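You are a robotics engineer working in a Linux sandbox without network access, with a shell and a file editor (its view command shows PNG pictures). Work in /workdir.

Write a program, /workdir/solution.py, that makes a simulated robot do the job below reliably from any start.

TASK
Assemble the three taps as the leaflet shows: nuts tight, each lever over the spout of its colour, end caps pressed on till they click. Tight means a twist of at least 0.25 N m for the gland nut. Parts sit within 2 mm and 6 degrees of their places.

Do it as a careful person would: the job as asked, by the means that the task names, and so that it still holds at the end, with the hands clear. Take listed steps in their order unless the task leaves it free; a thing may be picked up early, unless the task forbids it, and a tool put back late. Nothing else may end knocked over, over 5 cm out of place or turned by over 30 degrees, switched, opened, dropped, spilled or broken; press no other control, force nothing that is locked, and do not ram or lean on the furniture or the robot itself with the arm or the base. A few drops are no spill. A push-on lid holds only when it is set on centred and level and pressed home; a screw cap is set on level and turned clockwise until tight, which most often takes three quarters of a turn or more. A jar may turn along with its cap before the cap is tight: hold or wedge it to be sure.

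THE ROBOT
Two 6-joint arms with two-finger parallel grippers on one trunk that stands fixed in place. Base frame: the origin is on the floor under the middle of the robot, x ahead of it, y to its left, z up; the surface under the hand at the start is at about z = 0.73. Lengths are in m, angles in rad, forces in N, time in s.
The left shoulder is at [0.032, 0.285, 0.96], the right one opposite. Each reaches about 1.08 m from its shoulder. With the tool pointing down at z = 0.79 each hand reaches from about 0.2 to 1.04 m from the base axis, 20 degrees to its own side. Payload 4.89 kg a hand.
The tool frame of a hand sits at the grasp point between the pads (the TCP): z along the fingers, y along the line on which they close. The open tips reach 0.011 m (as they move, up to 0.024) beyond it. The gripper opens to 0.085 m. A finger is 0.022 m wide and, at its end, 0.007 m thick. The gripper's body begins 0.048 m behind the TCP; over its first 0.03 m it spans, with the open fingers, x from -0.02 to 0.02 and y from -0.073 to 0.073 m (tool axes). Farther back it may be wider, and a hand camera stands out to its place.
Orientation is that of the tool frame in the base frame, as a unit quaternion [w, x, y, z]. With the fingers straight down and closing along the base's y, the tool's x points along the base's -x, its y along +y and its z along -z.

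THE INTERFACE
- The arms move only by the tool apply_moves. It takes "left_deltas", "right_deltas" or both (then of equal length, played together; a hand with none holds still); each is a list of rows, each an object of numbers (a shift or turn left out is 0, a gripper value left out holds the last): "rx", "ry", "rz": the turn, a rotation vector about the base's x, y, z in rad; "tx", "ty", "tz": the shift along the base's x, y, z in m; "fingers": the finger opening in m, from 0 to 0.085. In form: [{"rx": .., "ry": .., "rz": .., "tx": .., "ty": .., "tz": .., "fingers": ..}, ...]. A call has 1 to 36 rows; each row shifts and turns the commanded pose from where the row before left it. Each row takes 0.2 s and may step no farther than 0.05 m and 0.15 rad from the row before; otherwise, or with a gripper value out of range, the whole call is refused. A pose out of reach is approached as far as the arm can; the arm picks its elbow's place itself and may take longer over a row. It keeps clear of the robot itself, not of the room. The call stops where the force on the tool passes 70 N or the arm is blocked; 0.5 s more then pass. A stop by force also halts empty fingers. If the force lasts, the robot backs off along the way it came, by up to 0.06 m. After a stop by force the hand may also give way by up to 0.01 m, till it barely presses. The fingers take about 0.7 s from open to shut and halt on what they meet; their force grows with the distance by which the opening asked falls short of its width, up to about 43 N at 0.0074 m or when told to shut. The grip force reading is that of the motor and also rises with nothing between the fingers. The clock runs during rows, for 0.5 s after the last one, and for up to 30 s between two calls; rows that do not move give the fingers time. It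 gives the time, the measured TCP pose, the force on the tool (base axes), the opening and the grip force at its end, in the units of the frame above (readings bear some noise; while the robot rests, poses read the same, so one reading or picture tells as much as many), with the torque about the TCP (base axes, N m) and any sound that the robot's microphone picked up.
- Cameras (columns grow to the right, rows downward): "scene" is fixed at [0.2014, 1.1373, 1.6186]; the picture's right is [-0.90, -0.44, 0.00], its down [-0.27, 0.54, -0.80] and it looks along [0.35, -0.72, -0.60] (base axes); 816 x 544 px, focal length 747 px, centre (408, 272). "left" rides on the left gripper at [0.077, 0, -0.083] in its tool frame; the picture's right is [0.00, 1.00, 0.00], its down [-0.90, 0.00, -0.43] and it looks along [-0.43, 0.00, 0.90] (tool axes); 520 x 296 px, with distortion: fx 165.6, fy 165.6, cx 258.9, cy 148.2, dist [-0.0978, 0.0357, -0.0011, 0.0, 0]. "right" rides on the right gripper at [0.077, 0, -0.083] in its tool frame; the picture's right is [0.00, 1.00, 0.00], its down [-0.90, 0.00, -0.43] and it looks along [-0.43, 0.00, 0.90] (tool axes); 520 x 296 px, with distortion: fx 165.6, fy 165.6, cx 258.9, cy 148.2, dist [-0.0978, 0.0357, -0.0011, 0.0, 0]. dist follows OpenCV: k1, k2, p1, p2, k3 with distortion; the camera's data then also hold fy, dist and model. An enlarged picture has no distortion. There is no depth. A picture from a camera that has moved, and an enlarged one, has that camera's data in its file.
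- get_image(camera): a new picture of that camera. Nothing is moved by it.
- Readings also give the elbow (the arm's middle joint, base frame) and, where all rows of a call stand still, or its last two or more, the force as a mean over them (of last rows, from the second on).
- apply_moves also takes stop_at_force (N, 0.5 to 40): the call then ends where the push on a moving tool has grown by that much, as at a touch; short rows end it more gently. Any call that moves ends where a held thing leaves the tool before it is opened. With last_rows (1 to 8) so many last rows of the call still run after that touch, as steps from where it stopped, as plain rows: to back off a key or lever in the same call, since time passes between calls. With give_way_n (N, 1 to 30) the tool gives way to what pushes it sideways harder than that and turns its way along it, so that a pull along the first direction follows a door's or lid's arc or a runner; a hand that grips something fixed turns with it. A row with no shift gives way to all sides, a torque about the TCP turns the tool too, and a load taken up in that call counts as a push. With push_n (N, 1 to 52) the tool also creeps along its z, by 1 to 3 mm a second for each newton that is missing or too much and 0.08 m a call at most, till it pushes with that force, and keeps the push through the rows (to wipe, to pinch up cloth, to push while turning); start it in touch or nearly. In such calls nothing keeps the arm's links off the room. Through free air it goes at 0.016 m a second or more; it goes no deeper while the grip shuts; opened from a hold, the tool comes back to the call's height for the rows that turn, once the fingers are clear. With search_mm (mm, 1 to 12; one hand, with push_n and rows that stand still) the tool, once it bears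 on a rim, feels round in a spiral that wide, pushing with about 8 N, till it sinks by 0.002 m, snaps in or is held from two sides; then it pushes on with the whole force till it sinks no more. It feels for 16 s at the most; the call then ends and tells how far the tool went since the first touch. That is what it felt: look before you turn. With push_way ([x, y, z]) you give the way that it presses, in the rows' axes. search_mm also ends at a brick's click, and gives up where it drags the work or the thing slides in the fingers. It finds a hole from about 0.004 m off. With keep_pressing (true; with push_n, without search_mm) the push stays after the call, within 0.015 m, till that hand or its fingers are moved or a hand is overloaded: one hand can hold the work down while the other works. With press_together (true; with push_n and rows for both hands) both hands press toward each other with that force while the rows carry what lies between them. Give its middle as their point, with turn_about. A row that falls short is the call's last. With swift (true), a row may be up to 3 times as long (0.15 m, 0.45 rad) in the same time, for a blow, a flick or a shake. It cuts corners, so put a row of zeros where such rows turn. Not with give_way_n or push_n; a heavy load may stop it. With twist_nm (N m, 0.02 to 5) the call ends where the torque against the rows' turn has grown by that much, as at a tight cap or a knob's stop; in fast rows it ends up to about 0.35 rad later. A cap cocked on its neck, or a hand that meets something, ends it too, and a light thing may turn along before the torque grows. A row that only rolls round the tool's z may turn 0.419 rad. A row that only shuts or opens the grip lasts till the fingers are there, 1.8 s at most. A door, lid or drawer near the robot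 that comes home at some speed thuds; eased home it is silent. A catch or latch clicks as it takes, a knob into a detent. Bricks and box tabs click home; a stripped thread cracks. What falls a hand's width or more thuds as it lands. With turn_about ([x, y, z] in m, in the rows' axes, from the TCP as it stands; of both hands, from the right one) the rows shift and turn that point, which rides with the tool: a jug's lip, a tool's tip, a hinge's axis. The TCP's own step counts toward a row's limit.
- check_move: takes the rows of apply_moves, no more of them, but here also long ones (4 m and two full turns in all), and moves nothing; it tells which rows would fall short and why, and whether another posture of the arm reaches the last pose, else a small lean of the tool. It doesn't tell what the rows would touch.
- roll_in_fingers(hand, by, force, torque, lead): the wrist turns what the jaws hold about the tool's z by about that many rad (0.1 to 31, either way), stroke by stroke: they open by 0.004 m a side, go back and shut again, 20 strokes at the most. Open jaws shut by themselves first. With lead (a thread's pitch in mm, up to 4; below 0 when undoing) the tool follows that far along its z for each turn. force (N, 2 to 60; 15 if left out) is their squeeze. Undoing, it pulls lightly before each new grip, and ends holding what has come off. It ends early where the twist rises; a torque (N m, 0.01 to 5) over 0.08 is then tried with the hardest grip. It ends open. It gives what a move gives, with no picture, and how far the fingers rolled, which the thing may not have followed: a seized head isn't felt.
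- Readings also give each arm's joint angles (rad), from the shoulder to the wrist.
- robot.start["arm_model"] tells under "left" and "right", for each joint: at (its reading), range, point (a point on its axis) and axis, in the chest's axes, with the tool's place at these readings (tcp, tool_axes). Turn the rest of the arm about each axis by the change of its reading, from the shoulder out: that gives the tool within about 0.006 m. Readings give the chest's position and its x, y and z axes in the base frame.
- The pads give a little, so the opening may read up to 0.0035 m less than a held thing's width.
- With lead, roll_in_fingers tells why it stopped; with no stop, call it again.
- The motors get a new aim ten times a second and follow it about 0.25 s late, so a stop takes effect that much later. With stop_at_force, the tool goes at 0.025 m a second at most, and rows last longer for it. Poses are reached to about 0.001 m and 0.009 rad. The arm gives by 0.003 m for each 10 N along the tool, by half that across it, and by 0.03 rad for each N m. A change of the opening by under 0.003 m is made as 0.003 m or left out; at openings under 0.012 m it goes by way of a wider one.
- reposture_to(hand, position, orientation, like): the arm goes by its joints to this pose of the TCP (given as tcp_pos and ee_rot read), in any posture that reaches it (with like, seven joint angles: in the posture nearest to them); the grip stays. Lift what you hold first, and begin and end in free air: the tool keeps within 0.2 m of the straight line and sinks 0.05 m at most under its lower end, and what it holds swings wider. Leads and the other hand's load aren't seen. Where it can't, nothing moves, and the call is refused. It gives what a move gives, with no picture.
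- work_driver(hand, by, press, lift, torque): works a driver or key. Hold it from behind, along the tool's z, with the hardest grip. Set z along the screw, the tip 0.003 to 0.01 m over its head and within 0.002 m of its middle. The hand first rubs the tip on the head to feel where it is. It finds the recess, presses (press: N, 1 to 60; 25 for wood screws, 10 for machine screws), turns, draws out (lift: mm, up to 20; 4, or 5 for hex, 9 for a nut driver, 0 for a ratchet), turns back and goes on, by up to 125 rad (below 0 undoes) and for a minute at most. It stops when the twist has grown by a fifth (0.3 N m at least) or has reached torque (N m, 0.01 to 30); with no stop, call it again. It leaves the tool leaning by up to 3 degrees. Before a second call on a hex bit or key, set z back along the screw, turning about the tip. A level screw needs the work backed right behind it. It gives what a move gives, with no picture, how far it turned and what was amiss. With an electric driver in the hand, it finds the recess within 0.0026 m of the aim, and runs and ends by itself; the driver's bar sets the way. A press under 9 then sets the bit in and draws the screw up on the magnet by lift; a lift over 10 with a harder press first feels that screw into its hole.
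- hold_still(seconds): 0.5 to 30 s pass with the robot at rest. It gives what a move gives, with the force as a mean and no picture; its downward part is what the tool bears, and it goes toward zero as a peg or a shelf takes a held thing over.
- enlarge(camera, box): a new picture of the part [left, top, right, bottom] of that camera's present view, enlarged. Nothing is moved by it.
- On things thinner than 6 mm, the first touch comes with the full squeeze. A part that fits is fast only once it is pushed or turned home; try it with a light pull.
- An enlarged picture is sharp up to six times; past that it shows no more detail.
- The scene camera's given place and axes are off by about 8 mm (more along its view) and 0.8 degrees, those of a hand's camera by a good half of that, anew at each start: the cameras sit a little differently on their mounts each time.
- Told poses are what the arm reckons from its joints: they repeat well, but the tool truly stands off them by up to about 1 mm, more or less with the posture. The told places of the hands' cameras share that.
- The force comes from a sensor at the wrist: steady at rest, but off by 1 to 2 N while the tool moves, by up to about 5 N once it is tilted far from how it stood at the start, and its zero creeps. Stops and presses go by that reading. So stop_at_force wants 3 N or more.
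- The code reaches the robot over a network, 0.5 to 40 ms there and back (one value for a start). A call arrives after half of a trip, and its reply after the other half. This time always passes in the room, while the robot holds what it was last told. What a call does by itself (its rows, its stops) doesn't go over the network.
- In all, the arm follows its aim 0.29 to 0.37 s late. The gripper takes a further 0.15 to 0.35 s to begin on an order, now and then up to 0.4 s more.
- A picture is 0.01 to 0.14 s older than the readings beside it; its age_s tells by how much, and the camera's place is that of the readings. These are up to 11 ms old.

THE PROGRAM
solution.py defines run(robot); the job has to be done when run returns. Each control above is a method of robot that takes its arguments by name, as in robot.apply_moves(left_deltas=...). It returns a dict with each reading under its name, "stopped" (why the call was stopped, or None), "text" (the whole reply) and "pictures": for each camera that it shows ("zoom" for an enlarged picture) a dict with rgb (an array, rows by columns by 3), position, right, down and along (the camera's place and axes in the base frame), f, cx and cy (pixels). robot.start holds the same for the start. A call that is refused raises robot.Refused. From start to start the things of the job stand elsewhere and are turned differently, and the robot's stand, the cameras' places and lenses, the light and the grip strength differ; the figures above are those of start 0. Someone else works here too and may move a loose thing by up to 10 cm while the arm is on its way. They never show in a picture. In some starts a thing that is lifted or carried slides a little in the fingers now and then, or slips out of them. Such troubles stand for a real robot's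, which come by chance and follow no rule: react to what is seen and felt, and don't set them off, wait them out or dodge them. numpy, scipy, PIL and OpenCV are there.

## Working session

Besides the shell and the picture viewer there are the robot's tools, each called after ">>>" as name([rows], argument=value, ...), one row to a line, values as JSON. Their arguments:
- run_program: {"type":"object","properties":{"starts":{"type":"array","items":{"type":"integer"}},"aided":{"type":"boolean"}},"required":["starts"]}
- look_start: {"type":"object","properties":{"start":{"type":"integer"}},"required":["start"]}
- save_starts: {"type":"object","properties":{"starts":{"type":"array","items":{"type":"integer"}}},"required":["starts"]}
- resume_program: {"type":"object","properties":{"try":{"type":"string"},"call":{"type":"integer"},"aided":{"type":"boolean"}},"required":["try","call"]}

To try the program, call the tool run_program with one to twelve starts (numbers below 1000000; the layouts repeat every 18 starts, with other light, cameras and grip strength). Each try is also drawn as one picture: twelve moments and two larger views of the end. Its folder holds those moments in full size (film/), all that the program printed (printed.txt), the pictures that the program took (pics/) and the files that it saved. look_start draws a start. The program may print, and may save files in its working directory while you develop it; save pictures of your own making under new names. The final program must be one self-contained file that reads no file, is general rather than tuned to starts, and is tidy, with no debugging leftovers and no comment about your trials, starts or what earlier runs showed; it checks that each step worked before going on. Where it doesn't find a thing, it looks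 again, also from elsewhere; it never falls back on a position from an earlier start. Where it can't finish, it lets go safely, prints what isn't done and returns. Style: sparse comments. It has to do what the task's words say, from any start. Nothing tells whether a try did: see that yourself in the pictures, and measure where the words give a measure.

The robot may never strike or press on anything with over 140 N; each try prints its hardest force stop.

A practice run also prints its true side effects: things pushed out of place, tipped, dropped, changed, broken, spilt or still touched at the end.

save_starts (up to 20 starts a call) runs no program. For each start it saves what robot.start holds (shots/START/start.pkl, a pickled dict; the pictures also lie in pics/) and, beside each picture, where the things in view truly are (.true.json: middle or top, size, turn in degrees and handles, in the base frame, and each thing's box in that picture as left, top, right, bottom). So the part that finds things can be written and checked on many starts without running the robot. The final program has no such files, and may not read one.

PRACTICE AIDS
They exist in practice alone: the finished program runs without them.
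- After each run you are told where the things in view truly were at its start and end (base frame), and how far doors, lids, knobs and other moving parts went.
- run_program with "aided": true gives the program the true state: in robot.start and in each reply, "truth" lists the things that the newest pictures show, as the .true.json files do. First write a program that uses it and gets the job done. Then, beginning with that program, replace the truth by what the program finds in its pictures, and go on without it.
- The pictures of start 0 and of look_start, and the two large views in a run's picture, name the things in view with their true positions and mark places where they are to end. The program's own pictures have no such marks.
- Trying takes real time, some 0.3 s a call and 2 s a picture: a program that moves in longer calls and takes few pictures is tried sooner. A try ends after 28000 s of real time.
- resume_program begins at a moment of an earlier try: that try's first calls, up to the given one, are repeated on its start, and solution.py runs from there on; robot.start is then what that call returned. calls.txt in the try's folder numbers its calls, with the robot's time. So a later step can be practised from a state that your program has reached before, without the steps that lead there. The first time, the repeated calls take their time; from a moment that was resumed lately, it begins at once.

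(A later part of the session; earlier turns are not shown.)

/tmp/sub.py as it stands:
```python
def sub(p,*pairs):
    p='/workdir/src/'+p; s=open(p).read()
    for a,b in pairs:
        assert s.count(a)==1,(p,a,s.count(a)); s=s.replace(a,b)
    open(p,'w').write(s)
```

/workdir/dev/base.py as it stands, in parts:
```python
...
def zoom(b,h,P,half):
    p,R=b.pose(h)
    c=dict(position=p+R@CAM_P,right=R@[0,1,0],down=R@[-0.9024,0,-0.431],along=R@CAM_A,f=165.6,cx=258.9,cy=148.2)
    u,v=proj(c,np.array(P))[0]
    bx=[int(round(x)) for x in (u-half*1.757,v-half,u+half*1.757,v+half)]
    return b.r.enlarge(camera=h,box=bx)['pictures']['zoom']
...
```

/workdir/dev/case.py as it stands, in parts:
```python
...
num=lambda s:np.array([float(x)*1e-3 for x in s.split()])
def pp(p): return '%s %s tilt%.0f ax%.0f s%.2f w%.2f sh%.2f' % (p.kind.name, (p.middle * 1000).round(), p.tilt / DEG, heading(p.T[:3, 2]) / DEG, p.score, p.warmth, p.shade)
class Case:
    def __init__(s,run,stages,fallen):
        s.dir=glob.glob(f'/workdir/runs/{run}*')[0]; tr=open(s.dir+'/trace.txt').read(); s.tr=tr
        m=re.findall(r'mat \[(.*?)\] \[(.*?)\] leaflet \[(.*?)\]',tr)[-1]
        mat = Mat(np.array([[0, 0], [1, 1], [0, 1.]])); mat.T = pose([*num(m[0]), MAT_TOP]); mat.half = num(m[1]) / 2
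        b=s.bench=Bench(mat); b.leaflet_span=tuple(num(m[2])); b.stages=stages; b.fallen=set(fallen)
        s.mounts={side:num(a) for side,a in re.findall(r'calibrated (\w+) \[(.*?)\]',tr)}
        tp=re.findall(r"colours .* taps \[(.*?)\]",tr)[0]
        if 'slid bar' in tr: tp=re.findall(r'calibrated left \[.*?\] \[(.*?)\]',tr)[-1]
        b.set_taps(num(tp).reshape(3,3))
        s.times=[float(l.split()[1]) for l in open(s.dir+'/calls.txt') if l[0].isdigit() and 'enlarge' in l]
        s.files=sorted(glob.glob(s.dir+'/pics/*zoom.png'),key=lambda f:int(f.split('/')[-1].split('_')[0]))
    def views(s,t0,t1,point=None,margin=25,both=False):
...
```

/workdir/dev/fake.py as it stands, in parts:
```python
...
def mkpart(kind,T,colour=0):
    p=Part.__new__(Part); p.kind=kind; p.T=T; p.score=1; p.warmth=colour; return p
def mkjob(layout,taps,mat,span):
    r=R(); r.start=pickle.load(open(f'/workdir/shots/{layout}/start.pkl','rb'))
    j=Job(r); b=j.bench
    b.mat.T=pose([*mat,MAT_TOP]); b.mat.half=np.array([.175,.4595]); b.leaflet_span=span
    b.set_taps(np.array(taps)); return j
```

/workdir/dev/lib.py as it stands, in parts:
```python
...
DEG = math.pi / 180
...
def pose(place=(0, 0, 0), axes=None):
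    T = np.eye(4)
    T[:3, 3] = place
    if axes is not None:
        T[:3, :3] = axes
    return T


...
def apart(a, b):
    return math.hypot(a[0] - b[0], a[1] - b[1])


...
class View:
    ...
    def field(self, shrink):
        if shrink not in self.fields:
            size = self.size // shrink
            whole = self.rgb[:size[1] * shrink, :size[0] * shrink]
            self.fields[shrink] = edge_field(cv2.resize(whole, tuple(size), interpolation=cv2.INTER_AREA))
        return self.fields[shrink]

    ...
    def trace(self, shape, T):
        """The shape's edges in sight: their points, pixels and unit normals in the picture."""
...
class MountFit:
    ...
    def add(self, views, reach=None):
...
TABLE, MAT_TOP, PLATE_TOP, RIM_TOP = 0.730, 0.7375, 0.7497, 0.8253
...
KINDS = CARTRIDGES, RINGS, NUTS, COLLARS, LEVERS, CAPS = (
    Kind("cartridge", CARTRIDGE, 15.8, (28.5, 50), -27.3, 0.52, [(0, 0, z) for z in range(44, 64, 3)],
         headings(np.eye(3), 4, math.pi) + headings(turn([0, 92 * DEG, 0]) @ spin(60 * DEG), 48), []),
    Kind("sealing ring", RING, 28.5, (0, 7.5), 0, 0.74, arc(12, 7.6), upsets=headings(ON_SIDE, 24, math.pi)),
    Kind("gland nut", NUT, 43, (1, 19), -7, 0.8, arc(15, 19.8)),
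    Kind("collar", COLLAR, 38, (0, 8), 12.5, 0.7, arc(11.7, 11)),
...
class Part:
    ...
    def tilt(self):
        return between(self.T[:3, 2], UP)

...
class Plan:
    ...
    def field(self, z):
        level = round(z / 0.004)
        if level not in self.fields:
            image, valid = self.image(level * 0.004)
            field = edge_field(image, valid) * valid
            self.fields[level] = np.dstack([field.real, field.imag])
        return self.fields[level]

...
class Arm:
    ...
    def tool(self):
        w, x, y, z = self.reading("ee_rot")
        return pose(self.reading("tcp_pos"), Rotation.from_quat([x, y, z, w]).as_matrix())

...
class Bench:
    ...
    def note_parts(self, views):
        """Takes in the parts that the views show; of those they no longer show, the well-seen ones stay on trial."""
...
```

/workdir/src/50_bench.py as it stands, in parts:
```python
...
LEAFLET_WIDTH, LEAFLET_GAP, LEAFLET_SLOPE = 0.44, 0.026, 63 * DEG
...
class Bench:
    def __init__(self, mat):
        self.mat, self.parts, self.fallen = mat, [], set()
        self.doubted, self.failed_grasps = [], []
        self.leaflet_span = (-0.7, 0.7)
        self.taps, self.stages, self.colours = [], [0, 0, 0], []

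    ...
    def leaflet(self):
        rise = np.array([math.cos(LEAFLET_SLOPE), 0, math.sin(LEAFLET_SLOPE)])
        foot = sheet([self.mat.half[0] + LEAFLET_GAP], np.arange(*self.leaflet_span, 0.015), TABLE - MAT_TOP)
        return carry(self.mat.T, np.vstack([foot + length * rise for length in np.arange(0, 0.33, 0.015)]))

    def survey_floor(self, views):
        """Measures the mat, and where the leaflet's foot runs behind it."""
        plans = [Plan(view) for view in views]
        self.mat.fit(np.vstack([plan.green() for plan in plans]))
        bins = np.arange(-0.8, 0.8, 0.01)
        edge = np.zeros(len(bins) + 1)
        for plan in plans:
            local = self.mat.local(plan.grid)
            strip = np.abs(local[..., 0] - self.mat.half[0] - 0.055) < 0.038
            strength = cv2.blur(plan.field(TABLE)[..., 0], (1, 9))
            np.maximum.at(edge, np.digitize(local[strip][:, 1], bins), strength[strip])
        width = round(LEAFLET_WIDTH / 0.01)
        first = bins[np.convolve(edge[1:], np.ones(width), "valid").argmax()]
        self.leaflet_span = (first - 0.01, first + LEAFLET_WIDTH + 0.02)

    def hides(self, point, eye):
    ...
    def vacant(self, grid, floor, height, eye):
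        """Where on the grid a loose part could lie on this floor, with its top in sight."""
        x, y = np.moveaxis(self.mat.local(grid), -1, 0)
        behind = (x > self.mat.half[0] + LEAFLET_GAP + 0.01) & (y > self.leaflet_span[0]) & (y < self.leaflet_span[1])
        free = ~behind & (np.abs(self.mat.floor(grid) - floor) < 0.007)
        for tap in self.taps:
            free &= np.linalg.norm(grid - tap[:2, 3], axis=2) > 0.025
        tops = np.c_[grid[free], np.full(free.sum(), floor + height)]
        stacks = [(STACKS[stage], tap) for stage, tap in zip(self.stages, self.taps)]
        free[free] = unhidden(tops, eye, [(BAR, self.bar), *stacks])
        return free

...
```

```bash
cd /workdir && cp -r src /tmp/src_pre_gap && python3 - <<'E'
import sys; sys.path.insert(0,'/tmp')
from sub import sub
sub('50_bench.py',
('''        bins = np.arange(-0.8, 0.8, 0.01)
        edge = np.zeros(len(bins) + 1)
        for plan in plans:
            local = self.mat.local(plan.grid)
            strip = np.abs(local[..., 0] - self.mat.half[0] - 0.055) < 0.038
            strength = cv2.blur(plan.field(TABLE)[..., 0], (1, 9))
            np.maximum.at(edge, np.digitize(local[strip][:, 1], bins), strength[strip])
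        width = round(LEAFLET_WIDTH / 0.01)
        first = bins[np.convolve(edge[1:], np.ones(width), "valid").argmax()]
        self.leaflet_span = (first - 0.01, first + LEAFLET_WIDTH + 0.02)
''','''        gaps, places = np.arange(0.017, 0.094, 0.002), np.arange(-0.8, 0.8, 0.01)
        edges = np.zeros((len(gaps) + 1, len(places) + 1))
        for plan in plans:
            x, y = np.moveaxis(self.mat.local(plan.grid), -1, 0)
            cells = np.digitize(x - self.mat.half[0], gaps), np.digitize(y, places)
            np.maximum.at(edges, cells, cv2.blur(plan.field(TABLE)[..., 0], (1, 9)))
        edges, width = edges[1:-1, 1:], round(LEAFLET_WIDTH / 0.01)
        first = np.convolve(edges.max(0), np.ones(width), "valid").argmax()
        self.leaflet_span = (places[first] - 0.01, places[first] + LEAFLET_WIDTH + 0.02)
        profile = edges[:, first:first + width].sum(1)
        self.leaflet_gap = max(LEAFLET_GAP, gaps[np.argmax(profile > 0.9 * profile.max())] - 0.004)
'''),
('self.leaflet_span = (-0.7, 0.7)','self.leaflet_span, self.leaflet_gap = (-0.7, 0.7), LEAFLET_GAP'),
('[self.mat.half[0] + LEAFLET_GAP]','[self.mat.half[0] + self.leaflet_gap]'),
('''        behind = (x > self.mat.half[0] + LEAFLET_GAP + 0.01) & (y > self.leaflet_span[0]) & (y < self.leaflet_span[1])
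''','''        first, last = self.leaflet_span
        behind = (x > self.mat.half[0] + self.leaflet_gap + 0.01) & (y > first) & (y < last)
'''))
E
dev/build.sh dev/trace.py; cat > /tmp/gap2.py <<'E'
import sys; sys.path.insert(0,'/workdir/dev')
from case import *
for run in ['044_start%d'%k for k in range(320,332)]+['043_start%d'%k for k in (302,303,304,305,306,300,307,308,309,310,311,301)]:
    c=Case(run,[0,0,0],[]); b=c.bench; old=b.leaflet_span
    vs=c.views(0,60,both=True); b.survey_floor(vs)
    print(run[-3:],int(run[-3:])%18,len(vs),np.round(old,2),np.round(b.leaflet_span,2),'gap %.0f'%(b.leaflet_gap*1000),'foot x %.0f'%((b.mat.T[0,3]+b.mat.half[0]+b.leaflet_gap)*1000))
E
python3 /tmp/gap2.py; ls shots | head -30; python3 -c "
import json,glob
f=sorted(glob.glob('/workdir/shots/*/pics/*scene*.true.json'))[0]; print(f); print(open(f).read()[:1500])"
```

```text
320 14 15 [-0.19  0.28] [-0.2   0.27] gap 39 foot x 973
321 15 18 [-0.27  0.2 ] [-0.27  0.2 ] gap 39 foot x 921
322 16 15 [-0.25  0.22] [-0.26  0.21] gap 31 foot x 1008
323 17 15 [-0.18  0.29] [-0.18  0.29] gap 63 foot x 1018
324 0 15 [-0.25  0.22] [-0.25  0.22] gap 37 foot x 970
325 1 15 [-0.16  0.31] [-0.17  0.3 ] gap 43 foot x 1005
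326 2 15 [-0.17  0.3 ] [-0.18  0.29] gap 26 foot x 856
327 3 15 [-0.22  0.25] [-0.22  0.25] gap 29 foot x 908
328 4 15 [-0.24  0.23] [-0.24  0.23] gap 29 foot x 909
329 5 15 [-0.22  0.25] [-0.23  0.24] gap 43 foot x 1021
330 6 15 [-0.14  0.33] [-0.15  0.32] gap 59 foot x 1073
331 7 15 [-0.26  0.21] [-0.26  0.21] gap 26 foot x 1000
302 14 15 [-0.2   0.27] [-0.2   0.27] gap 39 foot x 971
303 15 15 [-0.27  0.2 ] [-0.27  0.2 ] gap 37 foot x 918
304 16 15 [-0.26  0.21] [-0.26  0.21] gap 31 foot x 1009
305 17 15 [-0.19  0.28] [-0.19  0.28] gap 61 foot x 1014
306 0 15 [-0.25  0.22] [-0.25  0.22] gap 35 foot x 967
300 12 15 [-0.28  0.19] [-0.28  0.19] gap 39 foot x 914
307 1 15 [-0.18  0.29] [-0.18  0.29] gap 45 foot x 1007
308 2 15 [-0.19  0.28] [-0.19  0.28] gap 26 foot x 857
309 3 15 [-0.22  0.25] [-0.22  0.25] gap 29 foot x 908
310 4 15 [-0.22  0.25] [-0.25  0.22] gap 27 foot x 907
311 5 15 [-0.22  0.25] [-0.22  0.25] gap 43 foot x 1020
301 13 15 [-0.3   0.17] [-0.31  0.16] gap 27 foot x 906
0
1
10
1002
11
12
13
14
15
16
17
18
2
24
3
36
4
5
6
7
8
9
/workdir/shots/0/pics/000_scene.true.json
{"time_s": 0.0, "things": [{"name": "tap bar", "centre": [0.739, 0.136, 0.782], "size": [0.33, 0.12, 0.088], "yaw": -70.0, "tilt": 0, "foot_top_z": [0.738, 0.826], "box": [342, 207, 425, 334]}, {"name": "tap cartridge", "centre": [0.778, 0.352, 0.774], "size": [0.032, 0.024, 0.072], "yaw": 159.0, "tilt": 0, "foot_top_z": [0.738, 0.81], "box": [302, 309, 317, 346]}, {"name": "sealing ring", "centre": [0.889, 0.269, 0.742], "size": [0.028, 0.028, 0.008], "yaw": 49.0, "tilt": 0, "foot_top_z": [0.738, 0.746], "box": [274, 288, 290, 301]}, {"name": "chrome collar", "centre": [0.75, -0.073, 0.743], "size": [0.037, 0.037, 0.011], "yaw": -93.0, "tilt": 0, "foot_top_z": [0.738, 0.749], "box": [418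, 213, 436, 226]}, {"name": "white lever", "centre": [0.715, -0.173, 0.745], "size": [0.027, 0.066, 0.014], "yaw": -80.0, "tilt": 0, "foot_top_z": [0.738, 0.751], "box": [445, 192, 476, 205]}, {"name": "tap cartridge", "centre": [0.932, 0.405, 0.774], "size": [0.032, 0.024, 0.072], "yaw": -155.0, "tilt": 0, "foot_top_z": [0.738, 0.81], "box": [207, 302, 226, 339]}, {"name": "sealing ring", "centre": [0.807, 0.575, 0.742], "size": [0.028, 0.028, 0.008], "yaw": 37.0, "tilt": 0, "foot_top_z": [0.738, 0.746], "box": [207, 416, 227, 433]}, {"name": "chrome collar", "centre": [0.892, -0.141, 0.743], "size": [0.037, 0.037, 0.011], "yaw": -53.0, "tilt": 0, "foot_top_z": [0.738, 0.749], "box": [374, 183, 391, 195]}, {"name": "orange lever", "centre": [0.704, -0.25, 0.745], "size": [0.027, 0.066, 0.014
```

```bash
cd /workdir && ls dev /tmp/*.py; cat dev/util.py; cat src/40_arm.py
```

```text
/tmp/a.py
/tmp/c.py
/tmp/cal.py
/tmp/cal2.py
/tmp/cal3.py
/tmp/cap.py
/tmp/cap2.py
/tmp/d301.py
/tmp/e.py
/tmp/e301.py
/tmp/ed1.py
/tmp/ed2.py
/tmp/ed3.py
/tmp/ed4.py
/tmp/ed5.py
/tmp/ed6.py
/tmp/ed7.py
/tmp/exp.py
/tmp/f.py
/tmp/f301.py
/tmp/flip.py
/tmp/gap.py
/tmp/gap2.py
/tmp/hid.py
/tmp/ln.py
/tmp/ln2.py
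/tmp/ln3.py
/tmp/nutgeo.py
/tmp/r11.py
/tmp/r11b.py
/tmp/r11c.py
/tmp/resume.py
/tmp/rings.py
/tmp/s.py
/tmp/sc.py
/tmp/side.py
/tmp/side2.py
/tmp/side3.py
/tmp/solution_033.py
/tmp/sub.py
/tmp/t.py
/tmp/t1.py
/tmp/t2.py
/tmp/t3.py
/tmp/t4.py
/tmp/t5.py
/tmp/tab.py
/tmp/v.py
/tmp/v301.py
/tmp/w.py

dev:
base.py
brief.py
build.sh
case.py
drops.py
exp_twist.py
fake.py
fits.py
lib.py
meas.py
mkresume.py
mont.py
old_calibrate.py
remeasure.py
show.py
sum.py
surv.py
trace.py
truthlog.py
util.py
import sys,pickle,json,glob,time; sys.path.insert(0,'/workdir/dev')
from lib import *
from PIL import Image
np.set_printoptions(precision=2,suppress=True,linewidth=160,legacy='1.25')
def revive(d):
    v=View.__new__(View); v.__dict__=dict(d); v.rgb=v.rgb.astype(np.float32); v.smooth=cv2.GaussianBlur(v.rgb,(0,0),0.8); v.fields={}; return v
def loadview(f,mount=np.zeros(6)):
    d=json.load(open(f[:-4]+'.json')); d['rgb']=np.array(Image.open(f).convert('RGB')); return View(d,mount)
def gam(im,g=0.7): return (255*(np.clip(im,0,255)/255.)**g).astype(np.uint8)
def overlay(v,items,scale=1,crop=None):
    im=gam(cv2.resize(v.rgb,None,fx=scale,fy=scale,interpolation=cv2.INTER_CUBIC))
    for sh,T in items:
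        for u in (v.trace(sh,T)[1]+.5)*scale-.5:
            x,y=int(round(u[0])),int(round(u[1])); im[y:y+1+(scale>1.2),x:x+1+(scale>1.2)]=(255,0,0)
    if crop:
        c=int(np.clip(v.pixel(items[0][1][:3,3])[0]*scale,crop*scale/2,im.shape[1]-crop*scale/2)); im=im[:,c-int(crop*scale/2):c+int(crop*scale/2)]
    return im
def msheet(ims,cols,out='/tmp/m.png'):
    h=max(i.shape[0] for i in ims); w=max(i.shape[1] for i in ims)
    W=np.zeros((h*((len(ims)+cols-1)//cols),w*cols,3),np.uint8)
    for k,i in enumerate(ims): W[k//cols*h:k//cols*h+i.shape[0],k%cols*w:k%cols*w+i.shape[1]]=i
    Image.fromarray(W).save(out)
def tilts(T,amounts=(12,24)):
    return [T]+[pose(T[:3,3],turn(a*DEG*along(k*math.pi/4))@T[:3,:3]) for a in amounts for k in range(8)]
def mkshape(d):
    s=Shape.__new__(Shape); s.__dict__={"ribs":0,"odds":(1,1),**d}; return s
def loadlog_old(f):
    out=[]
    for t,s,T,vs in pickle.load(open(f,'rb')):
        vs=[revive(v) for v in vs]
        for v in vs: v.hiders=[(mkshape(h),p) for h,p in v.hiders]
        out.append((t,mkshape(s),T,vs))
    return out
def label(im,t):
    im=np.ascontiguousarray(im); cv2.putText(im,t,(2,12),0,.42,(255,255,0)); return im
def loadlog(f,want=lambda t:True):
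    out=[]
    with open(f,'rb') as h:
        while True:
            try: t,s,T,vs=pickle.load(h)
            except EOFError: break
            if not want(t): continue
            vs=[revive(v) for v in vs]
            for v in vs: v.hiders=[(mkshape(h_),p) for h_,p in v.hiders]
            out.append((t,mkshape(s),T,vs))
    return out

# ---------------------------------------------------------------- one arm with its camera

class Arm:
    def __init__(self, robot, readings, side, mat):
        self.robot, self.readings, self.side = robot, readings, side
        model = robot.start["arm_model"][side]
        chest = pose(readings["chest position"], np.array(readings["chest axes"]).T)
        self.used = [i for i, axis in enumerate(model["axis"]) if any(axis)]
        self.zero = np.array(model["at"])[self.used]
        self.limits = np.array(model["range"])[self.used] + [0.08, -0.08]
        self.limits[2, 0] += 0.15
        self.hinges = carry(chest, model["point"])[self.used]
        self.hinge_axes = np.array(model["axis"])[self.used] @ chest[:3, :3].T
        self.zero_tool = chest @ pose(model["tcp"], Rotation.from_matrix(np.array(model["tool_axes"]).T).as_matrix())
        self.base = self.hinges[0]
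        # Furniture may stand beside the bench, so the wrist keeps to a lane a little wider than the mat.
        ends = mat.T[1, 3] + (mat.half[1] + 0.235) * np.array(SIGNS)
        self.lane = np.sort(np.r_[ends, self.forward(self.joints)[2][1]])[[0, 2]]
        self.rest = pose([self.base[0] + 0.26, self.base[1] * 1.35, TABLE + 0.34], downward(0))
        inward = (shifted(self.rest, [0, -share * self.base[1], 0]) for share in np.arange(0, 1.3, 0.05))
        self.gate = next(filter(self.reaches, inward), self.tool)
        self.parked = False
        self.lens = robot.start["pictures"][side]
        self.camera = inverse(self.tool) @ camera_pose(self.lens)
        self.mount = np.zeros(6)
        self.sounds = []
        self.load = None
        self.calibrated = False

    def reading(self, name):
        return np.array(self.readings[f"{self.side}_{name}"])

    @property
    def tool(self):
        w, x, y, z = self.reading("ee_rot")
        return pose(self.reading("tcp_pos"), Rotation.from_quat([x, y, z, w]).as_matrix())

    @property
    def opening(self):
        return float(self.reading("opening"))

    @property
    def joints(self):
        return self.reading("joint angles")[self.used]

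    def forward(self, joints):
        """The tool's pose at these joint angles, its Jacobian and the wrist's place."""
        T, hinges, axes = np.eye(4), [], []
        for hinge, axis, angle in zip(self.hinges, self.hinge_axes, joints - self.zero):
            hinges.append(carry(T, hinge))
            axes.append(T[:3, :3] @ axis)
            T = T @ turned(np.eye(4), turn(axis * angle), hinge)
        T = T @ self.zero_tool
        return T, np.c_[np.cross(axes, T[:3, 3] - np.array(hinges)), axes].T, hinges[3]

    def solve(self, goal):
        """The joint angles for this pose, or None where it is out of easy reach."""
        joints = self.zero.copy()
        joints[0] += self.hinge_axes[0, 2] * (heading(goal[:3, 3] - self.base)
                                              - heading(self.zero_tool[:3, 3] - self.base))
        joints[5] += turn_vector(inverse(self.forward(joints)[0]) @ goal)[2] * self.roll_sign
        for _ in range(25):
            T, jacobian, wrist = self.forward(joints)
            error = np.r_[goal[:3, 3] - T[:3, 3], turn_vector(goal[:3, :3] @ T[:3, :3].T)]
            if np.abs(error).max() < 1e-4:
                joints[5] = wrapped(joints[5])
                inside = ((joints > self.limits[:, 0]) & (joints < self.limits[:, 1])).all()
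                easy = 0.4 < joints[4] < 2.75 and self.lane[0] <= wrist[1] <= self.lane[1]
                return joints if inside and easy else None
            step = np.linalg.solve(jacobian.T @ jacobian + 1e-5 * np.eye(6), jacobian.T @ error)
            joints += step / max(1, np.abs(step).max() / 0.5)
            joints[2] = max(joints[2], 0.1)
        return None

    @property
    def roll_sign(self):
        return np.sign(self.hinge_axes[5] @ self.zero_tool[:3, 2])

    def reaches(self, *goals):
        return all(self.solve(goal) is not None for goal in goals)

    def within_reach(self, T):
        """The pose, drawn toward the arm's base until the arm gets there."""
        inward = along(heading(self.base - T[:3, 3]))
        nearer = (shifted(T, back * inward) for back in np.r_[0:0.04:0.004, 0.04:0.4:0.015])
        return next((T for T in nearer if self.reaches(T)), T)

    def outward(self, point):
        return heading(point - self.base)

    def askew(self, tool):
        """How far the hand is turned from facing away from the arm's base."""
        return abs(wrapped(facing_of(tool) - self.outward(tool[:3, 3])))

    def call(self, control, **arguments):
        reply = getattr(self.robot, control)(**arguments)
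        self.readings.update(reply)
        self.sounds += re.findall(r"^heard: (.*)", reply["text"], re.MULTILINE)
        return reply

    def rows(self, rows, **options):
        """Plays the rows; tells why they were stopped, if they were."""
        for first in range(0, len(rows), 36):
            stopped = self.call("apply_moves", **{f"{self.side}_deltas": rows[first:first + 36]}, **options)["stopped"]
            if stopped:
                return stopped
        return None

    def course(self, goals, stride):
        """For each goal, the poses on a straight line to it, turning the way that the wrist allows."""
        legs, T, joints = [], self.tool, self.joints
        for goal in goals:
            ahead = self.solve(goal)
            way = goal[:3, 3] - T[:3, 3]
            relative = T[:3, :3].T @ goal[:3, :3]
            swing = aligning(UP, relative[:, 2])
            roll = turn_vector(swing.T @ relative)[2]
            if ahead is not None:
                by_joint = (ahead[5] - joints[5]) * self.roll_sign
                roll += 2 * math.pi * round((by_joint - roll) / (2 * math.pi))
                joints = ahead
            swing = turn_vector(swing)
            count = math.ceil(max(np.linalg.norm(way) / stride, math.hypot(roll, *swing) / 0.14, 1))
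            legs.append([pose(T[:3, 3] + way * share, T[:3, :3] @ turn(swing * share) @ spin(roll * share))
                         for share in np.arange(count + 1) / count])
            T = goal
        return legs

    def go(self, *goals, stride=0.04, fingers=None, **options):
        """Moves through the goals, with a short halt at each."""
        legs = [[row(b[:3, 3] - a[:3, 3], turn_vector(b @ inverse(a))) for a, b in itertools.pairwise(leg)] + [row()]
                for leg in self.course(goals, stride)]
        if fingers is not None:
            legs[len(legs) // 2][0]["fingers"] = fingers
        return self.rows(sum(legs, []) + [row()] * (stride > 0.01), **options)

    def follow(self, route, fingers=None):
        """Moves through free air."""
        stride = 0.025 if self.load else 0.04
        stopped = self.go(*route, stride=stride, fingers=fingers)
        if not stopped and np.linalg.norm((self.tool - route[-1])[:3, 3]) > 0.003:
            stopped = self.go(route[-1], stride=stride)
        if stopped:
            raise Trouble(f"the {self.side} arm was stopped: {stopped}")

    def touch(self, way, force=5.0):
        """Feels its way that far; tells whether something stopped it."""
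        return bool(self.go(shifted(self.tool, way), stride=0.003, stop_at_force=force))

    def push(self, force, **options):
        self.rows([row()] * 5, push_n=force, push_way=[0, 0, -1], **options)

    def swing(self, point, angle, twist):
        """Turns slowly about the upright through the point, but no harder than with this twist."""
        count = 1 + int(abs(angle) / DEG)
        rows = [row(rotation=angle / count * UP)] * count
        self.rows(rows, turn_about=(point - self.tool[:3, 3]).tolist(), twist_nm=twist)

    def settle(self, goal, point):
        """Goes to the goal and trims what is left of the error at `point`, given in the tool's axes."""
        self.go(goal)
        for _ in range(3):
            error = carry(goal, point) - carry(self.tool, point)
            if np.linalg.norm(error[:2]) < 0.35 * MM:
                break
            self.rows([row(error + 2 * MM * UP), row(-2 * MM * UP)])

    def grip(self, opening):
        opening = float(min(opening, 0.085))
        for _ in range(3):
            if not self.rows([{"fingers": opening}]) and self.opening > opening - 0.002:
                break
        return self.opening

    def holds(self):
        return bool(self.load) and self.grips() and -0.005 < self.opening - self.load.width < 0.003

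    def grips(self):
        return self.opening > 0.003 and self.reading("gripper_force") > 1

    def box(self, tool, points):
        """The part of the camera's picture that holds these points, were the tool there."""
        x, y, z = carry(inverse(tool @ self.camera @ pose(self.mount[:3], turn(self.mount[3:]))), points).T
        x, y = x / np.maximum(z, 1e-3), y / np.maximum(z, 1e-3)
        k1, k2 = self.lens["dist"][:2]
        squared = np.minimum(x * x + y * y, 3)
        bend = self.lens["f"] * (1 + k1 * squared + k2 * squared ** 2)
        u, v = self.lens["cx"] + bend * x, self.lens["cy"] + bend * y
        return np.array([u.min(), v.min(), u.max(), v.max()])

    def sees(self, tool, point, radius):
        """Whether the point and its surroundings lie in the clear part of the picture, were the tool there."""
        camera = tool @ self.camera
        ray = point - camera[:3, 3]
        box = self.box(tool, point + radius * np.r_[camera[:3, :2].T, -camera[:3, :2].T])
        height, width = self.lens["rgb"].shape[:2]
        framed = box[0] > 0.15 * width and box[1] > 0 and box[2] < 0.85 * width and box[3] < 0.68 * height
        return framed and between(ray, -UP) < 55 * DEG

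    def look(self, point, radius):
        """An enlarged picture of what lies within `radius` of the point."""
        camera = self.tool @ self.camera
        box = self.box(self.tool, point + radius * np.r_[camera[:3, :2].T, -camera[:3, :2].T])
        size = np.array(self.lens["rgb"].shape[1::-1])
        half = np.minimum(size / 2, size * max((box[2:] - box[:2]) / size / 2))
        middle = np.clip((box[:2] + box[2:]) / 2, half, size - half)
        box = np.rint(np.r_[middle - half, middle + half]).astype(int).tolist()
        view = View(self.robot.enlarge(camera=self.side, box=box)["pictures"]["zoom"], self.mount, self.camera)
        view.hiders += self.hiders(view.tool)
        return view

    def hiders(self, tool):
        held = [(self.load.kind.shape, tool @ self.load.T)] if self.load else []
        return [(fingers(self.opening), tool)] + held

    def bulk(self, opening):
        """Boxes round the hand and what it holds."""
        if not self.load:
            return hand(opening)
        points = carry(self.load.T, self.load.kind.shape.points)
        return np.r_[hand(opening), [np.c_[points.min(0), points.max(0)]]]

    def eye(self, tool):
        return (tool @ self.camera)[:3, 3]


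def tip_reach(opening):
    """How far the fingertips reach beyond the TCP."""
    return np.interp(opening / MM, [0, 18, 30, 44, 60, 85], [24, 24.2, 23.5, 21.6, 18.6, 11]) * MM


def fingers(opening):
    inner, tip = opening / MM / 2 + 0.5, tip_reach(opening) / MM
    return Shape(blocks=[(-12, 12, y, y + 14, tip - 70, tip + 0.5) for y in (-inner - 14, inner)])


def hand(opening):
    """Boxes, in the tool's axes, that hold the fingers, the gripper, its camera and the wrist."""
    half = opening / MM / 2
    tiers = [(11, half + 8, 24), (12, half + 15, 6), (14, half + 24, -12), (20, 73, -35), (48, 48, -75), (68, 68, -170)]
    boxes = [(-x, x, -y, y, -320, z) for x, y, z in tiers] + [(0, 100, -25, 25, -135, -62)]
    return np.reshape(boxes, (-1, 3, 2)) * MM


def row(shift=(0, 0, 0), rotation=(0, 0, 0)):
    return dict(zip(("tx", "ty", "tz", "rx", "ry", "rz"), map(float, (*shift, *rotation))))
```

```bash
cd /workdir && cat dev/fake.py; sed -n 1,60p /tmp/d301.py; grep -n "TROUBLE\|measured\|DRAG\|dragged" runs/044_start323*/trace.txt | tail -30
```

```text
import sys; sys.path.insert(0,'/workdir/dev')
from util import *
class R:
    Refused=KeyError
def mkpart(kind,T,colour=0):
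    p=Part.__new__(Part); p.kind=kind; p.T=T; p.score=1; p.warmth=colour; return p
def mkjob(layout,taps,mat,span):
    r=R(); r.start=pickle.load(open(f'/workdir/shots/{layout}/start.pkl','rb'))
    j=Job(r); b=j.bench
    b.mat.T=pose([*mat,MAT_TOP]); b.mat.half=np.array([.175,.4595]); b.leaflet_span=span
    b.set_taps(np.array(taps)); return j
import sys; sys.path.insert(0,'/workdir/dev')
from util import *
mat = Mat(np.array([[0, 0], [1, 1], [0, 1.]])); mat.T = pose([.7039,.2409, MAT_TOP]); mat.half = np.array([.3499,.9175]) / 2
b=Bench(mat); b.set_taps(np.array([782.9,332.5,825.7,772.6,238.1,825.6,762.2,143.6,825.6]).reshape(3,3)*1e-3)
b.stages=[3,3,2]; b.fallen={NUTS}; b.leaflet_span=(-.2,.2)
P=np.array([0.677,0.133,0.752])
L=np.array([3.7,.3,2.8,5.6,-2.9,1.6])*1e-3
def V(n):
    f=glob.glob('/workdir/runs/043_start301/pics/%03d_zoom.png'%n)[0]
    v=loadview(f,L); v.hiders.append((BAR,b.bar)); return v
def pp(p): return '%s %s tilt%.0f yaw%.0f s%.2f w%.2f sh%.2f' % (p.kind.name, p.middle * 1000, p.tilt / DEG, heading(p.T[:3, 2]) / DEG, p.score, p.warmth, p.shade)
if __name__=='__main__':
  for n in (361,369,378,385,416,456):
    v=V(n); plan=Plan(v); kind=NUTS; floor=MAT_TOP-.002
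    allowed = b.vacant(plan.grid, floor, kind.height, v.eye)
    marked = cv2.blur(plan.contrast(floor + 0.01, kind.size), (round(kind.size / STEP),) * 2) > 0.1
    cell=np.unravel_index(np.linalg.norm(plan.grid-P[:2],axis=2).argmin(),allowed.shape)
    print(n,'eye',v.eye*1000,'allowed',allowed[cell],'marked',marked[cell])
    for pk in plan.peaks(stencils(kind, True), floor, 8, allowed & marked):
        if apart(pk[:3,3],P)<0.04:
            p=Part(kind,pk,[v]); print('   peak',pp(p),p.looks_right())
    for p in spot(v,b):
        if p.kind is NUTS: print('   spot',pp(p))
36:   203   measured cartridge [827.2 651.3 773.2] tilt0 yaw44 s1.15 w0.44 sh0.39 [0.6, 0.6] moved 1.5 
51:   241   measured cartridge [862.9 584.  773.8] tilt0 yaw58 s1.24 w0.44 sh0.53 [0.62, 0.66] moved 1.3 
66:   282   measured cartridge [908.5 219.  773.1] tilt0 yaw41 s1.17 w0.47 sh0.68 [0.64, 0.59] moved 0.2 
74:   298 TROUBLE Trouble('the left arm was stopped: practice drop') 
99:   346   measured cartridge [894.6 202.2 773.8] tilt0 yaw63 s1.09 w0.43 sh0.67 [0.53, 0.6] moved 0.6 
114:   386   measured sealing ring [774.3 422.7 742.7] tilt0 yaw-0 s1.02 w-0.07 sh0.46 [0.78, 0.73] moved 0.5 
123:   400 TROUBLE Trouble('the left arm was stopped: practice drop') 
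147:   440   measured sealing ring [774.2 423.1 742.4] tilt0 yaw0 s1.07 w-0.07 sh0.48 [0.86, 0.72] moved 0.5 
162:   478   measured sealing ring [914.3 281.9 742.3] tilt0 yaw0 s0.97 w-0.06 sh0.45 [0.82, 0.61] moved 0.8 
172:   492 TROUBLE Trouble('the left arm was stopped: practice drop') 
200:   540   measured sealing ring [909.6 253.2 742.1] tilt0 yaw0 s0.89 w-0.06 sh0.41 [0.67, 0.64] moved 0.3 
215:   576   measured sealing ring [966.8 352.8 741.3] tilt0 yaw-0 s1.03 w-0.06 sh0.28 [0.78, 0.74] moved 1.0 
224:   595 TROUBLE Trouble('the left arm was stopped: practice drop') 
252:   611 TROUBLE Missing('the sealing ring cannot be taken where it lies', array([1. , 0.2, 0.7])) 
277:   649 TROUBLE Missing('the sealing ring cannot be taken where it lies', array([1. , 0.2, 0.7])) 
303:   688 TROUBLE Missing('the sealing ring cannot be taken where it lies', array([0.8, 0.2, 0.8])) 
329:   786 TROUBLE Missing('the sealing ring cannot be taken where it lies', array([1. , 0.2, 0.7])) 
355:   825 TROUBLE Missing('the sealing ring cannot be taken where it lies', array([1. , 0.2, 0.7])) 
384:   864 TROUBLE Missing('the sealing ring cannot be taken where it lies', array([0.8, 0.1, 0.8])) 
415:   937   measured gland nut [684.  383.1 747.8] tilt0 yaw0 s1.07 w0.39 sh1.76 [0.91, 0.82] moved 0.4 
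432:  1082   measured gland nut [686.8 613.8 748.2] tilt0 yaw0 s1.03 w0.42 sh1.95 [0.85, 0.81] moved 0.3 
449:  1228   measured collar [914.8  92.1 743.7] tilt0 yaw0 s1.08 w-0.18 sh3.12 [0.73, 0.78] moved 0.2 
```

```bash
cd /workdir && sed -n 225,252p runs/044_start323*/trace.txt | cut -c1-150; cat > /tmp/p323.py <<'E'
import sys; sys.path.insert(0,'/workdir/dev')
from fake import *
from case import *
def job_for(run,stages,fallen):
    c=Case(run,stages,fallen); b=c.bench
    b.survey_floor(c.views(0,60,both=True))
    j=mkjob(int(run.split('start')[1])%18,[T[:3,3] for T in b.taps],b.mat.T[:2,3],b.leaflet_span)
    j.bench=b
    return c,j
def show(e):
    if e is None: print('   none'); return
    print('  ',e.arm.side,'pitch %.0f open %.0f cost %.2f'%(e.grasp.pitch/DEG,e.grasp.opening*1000,e.grasp.cost),'z',e.grasp.tool[:3,2].round(2),'release',None if e.release is None else (e.release[:3,3]*1000).round(),e.tilt)
if __name__=='__main__':
    c,j=job_for('044_start323',[2,2,1],[RINGS])
    p=mkpart(RINGS,pose([1.003,.216,TABLE])); j.bench.parts=[p]
    t=time.time(); show(j.plan(p,2)); print(time.time()-t)
E
python3 /tmp/p323.py
```

```text
   597     {'seconds': 1} foot [ 0.5 -0.3 90.2] F [ 0.5  0.4 -1.1] o 0.0 g 24 
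   598     {'fingers': 0.0415} foot [ 0.4 -0.4 90.2] F [ 0.4  0.1 -0.8] o 41.3 g 0 
   600   unloaded [808.8  95.9 940.4]
   604   seated FAIL 2 off [-0.5  1.  -0.5] rot [-0.1 -1.   0. ] s0.76 through 0.75
   604 SEARCH [808.8  95.9 940.4] 0
   611 parts: 20 mat [779.6 194.8] [351.  919.8] leaflet [-180.  290.]
   611      sealing ring [1000.9  215.9  733.5] tilt0 yaw-0 s0.81 w-0.03 sh0.27
   611      sealing ring [781.2 109.3 764.4] tilt93 yaw-91 s0.77 w-0.30 sh0.39
   611      sealing ring [828.1 104.8 753.4] tilt0 yaw-0 s0.69 w0.03 sh0.72
   611      sealing ring [833.5 236.1 763.9] tilt90 yaw11 s0.69 w0.03 sh0.70
   611      sealing ring [793.1 301.8 763.3] tilt91 yaw-90 s0.65 w0.03 sh0.49
   611      sealing ring [760.2 206.1 763.9] tilt94 yaw-91 s0.65 w-0.02 sh0.37
   611      sealing ring [825.8 143.3 764. ] tilt90 yaw-1 s0.65 w0.03 sh0.79
   611      gland nut [684.3 383.2 747.1] tilt0 yaw-0 s1.17 w0.39 sh2.85
   611      gland nut [617.4 442.3 739.3] tilt0 yaw0 s1.04 w0.37 sh0.99
   611      gland nut [687.1 614.1 747.3] tilt0 yaw0 s1.03 w0.41 sh1.29
   611      collar [915.3  92.  742.6] tilt0 yaw0 s1.01 w-0.11 sh1.15
   611      collar [ 769.1 -273.9  739.5] tilt17 yaw-0 s0.95 w-0.11 sh0.62
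   611      collar [ 911.8 -119.1  742.7] tilt0 yaw0 s0.91 w-0.09 sh0.77
   611      lever [759.1 -20.  743.4] tilt0 yaw-95 s1.09 w-0.38 sh1.68
   611      lever [ 884.5 -238.5  743.9] tilt0 yaw-48 s1.08 w0.42 sh1.83
   611      lever [757.1 -84.2 744. ] tilt0 yaw-50 s0.85 w-0.01 sh1.98
   611      lever [1045.9  -22.8  736.7] tilt0 yaw-107 s0.63 w-0.02 sh0.29
   611      end cap [684.5  63.2 742.7] tilt0 yaw0 s0.99 w0.00 sh2.74
   611      end cap [ 626.2 -161.4  742.8] tilt0 yaw-0 s0.86 w0.04 sh2.02
   611      end cap [638.  -92.7 742.8] tilt0 yaw-0 s0.85 w-0.02 sh1.63
   611 MOUNT sealing ring 2  real 2066 cpu 289
   611 TROUBLE Missing('the sealing ring cannot be taken where it lies', array([1. , 0.2, 0.7])) 
   left pitch -18 open 42 cost 0.64 z [ 0.31  0.   -0.95] release [777. 466. 764.] 0
1.3975582122802734
```

```bash
cd /workdir && cat > dev/research.py <<'E'
"""replays the searches of traced runs: research.py 'glob' [part of 2]"""
import sys; sys.path.insert(0,'/workdir/dev')
from case import *
names={k.name:k for k in KINDS}
def episodes(run):
    L=open(run+'/trace.txt').read().split('\n'); stages=[0,0,0]; cur=None; out=[]
    for i,l in enumerate(L):
        m=re.match(r'\s*(\d+) MOUNT (.*?) (\d) ',l)
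        if m:
            cur=names[m[2]]; idx=int(m[3]); k=KINDS.index(cur); stages=[k+1 if j<idx else k for j in range(3)]
        m=re.match(r'\s*(\d+) SEARCH \[(.*?)\]',l)
        if m:
            t0=int(m[1]); t1=next((int(x.split()[0]) for x in L[i:] if ' parts: ' in x),None)
            if t1 is None: continue
            true=[]
            for j in range(i+1,len(L)):
                x=L[j]
                if re.match(r'\s*\d+ MOUNT',x) and cur.name not in x: break
                mm=re.match(r'\s*\d+\s+measured %s \[(.*?)\] tilt(\d+)'%cur.name,x)
                if mm and 'FAIL' not in x and 'pick' in L[j+1]: true.append((num(mm[1]),int(mm[2])))
            out.append((t0,t1,cur,list(stages),true))
    return out
if __name__=='__main__':
  runs=sorted(glob.glob('/workdir/runs/'+sys.argv[1]))
  if len(sys.argv)>2: runs=runs[int(sys.argv[2])::2]
  for run in runs:
    if not glob.glob(run+'/trace.txt') or not glob.glob(run+'/pics/*zoom.png'): continue
    name=run.split('/')[-1]; seen=set()
    for t0,t1,kind,stages,true in episodes(run):
        key=(kind.name,tuple(stages),tuple((true[0][0]*100).round()) if true else None)
        if key in seen: continue
        seen.add(key)
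        try: c=Case(name,stages,[kind])
        except Exception as e: print(name,'no case',e); break
        vs=c.views(t0,t1+1)
        if not vs: continue
        c.bench.needed=lambda k,kind=kind: 1 if k is kind or kind is CAPS and False else 0
        t=time.time(); c.bench.note_parts(vs)
        print(name,t0,kind.name,stages,len(vs),'views %.0fs'%(time.time()-t),'later:',[((p*1000).round().tolist(),a) for p,a in true[:3]])
        for p in c.bench.parts:
            print('     ',pp(p),'<<<' if any(apart(p.middle,q)<.012 for q,_ in true) else '',flush=True)
E
(python3 dev/research.py '044_start*' 0 > /tmp/rs0.txt 2>&1 &  python3 dev/research.py '044_start*' 1 > /tmp/rs1.txt 2>&1; wait); cat /tmp/rs0.txt /tmp/rs1.txt | cut -c1-170
```

```text
Still running in the background as job /tmp/bash_jobs.1000/c9bf2d06e657 (pid 12904).
```

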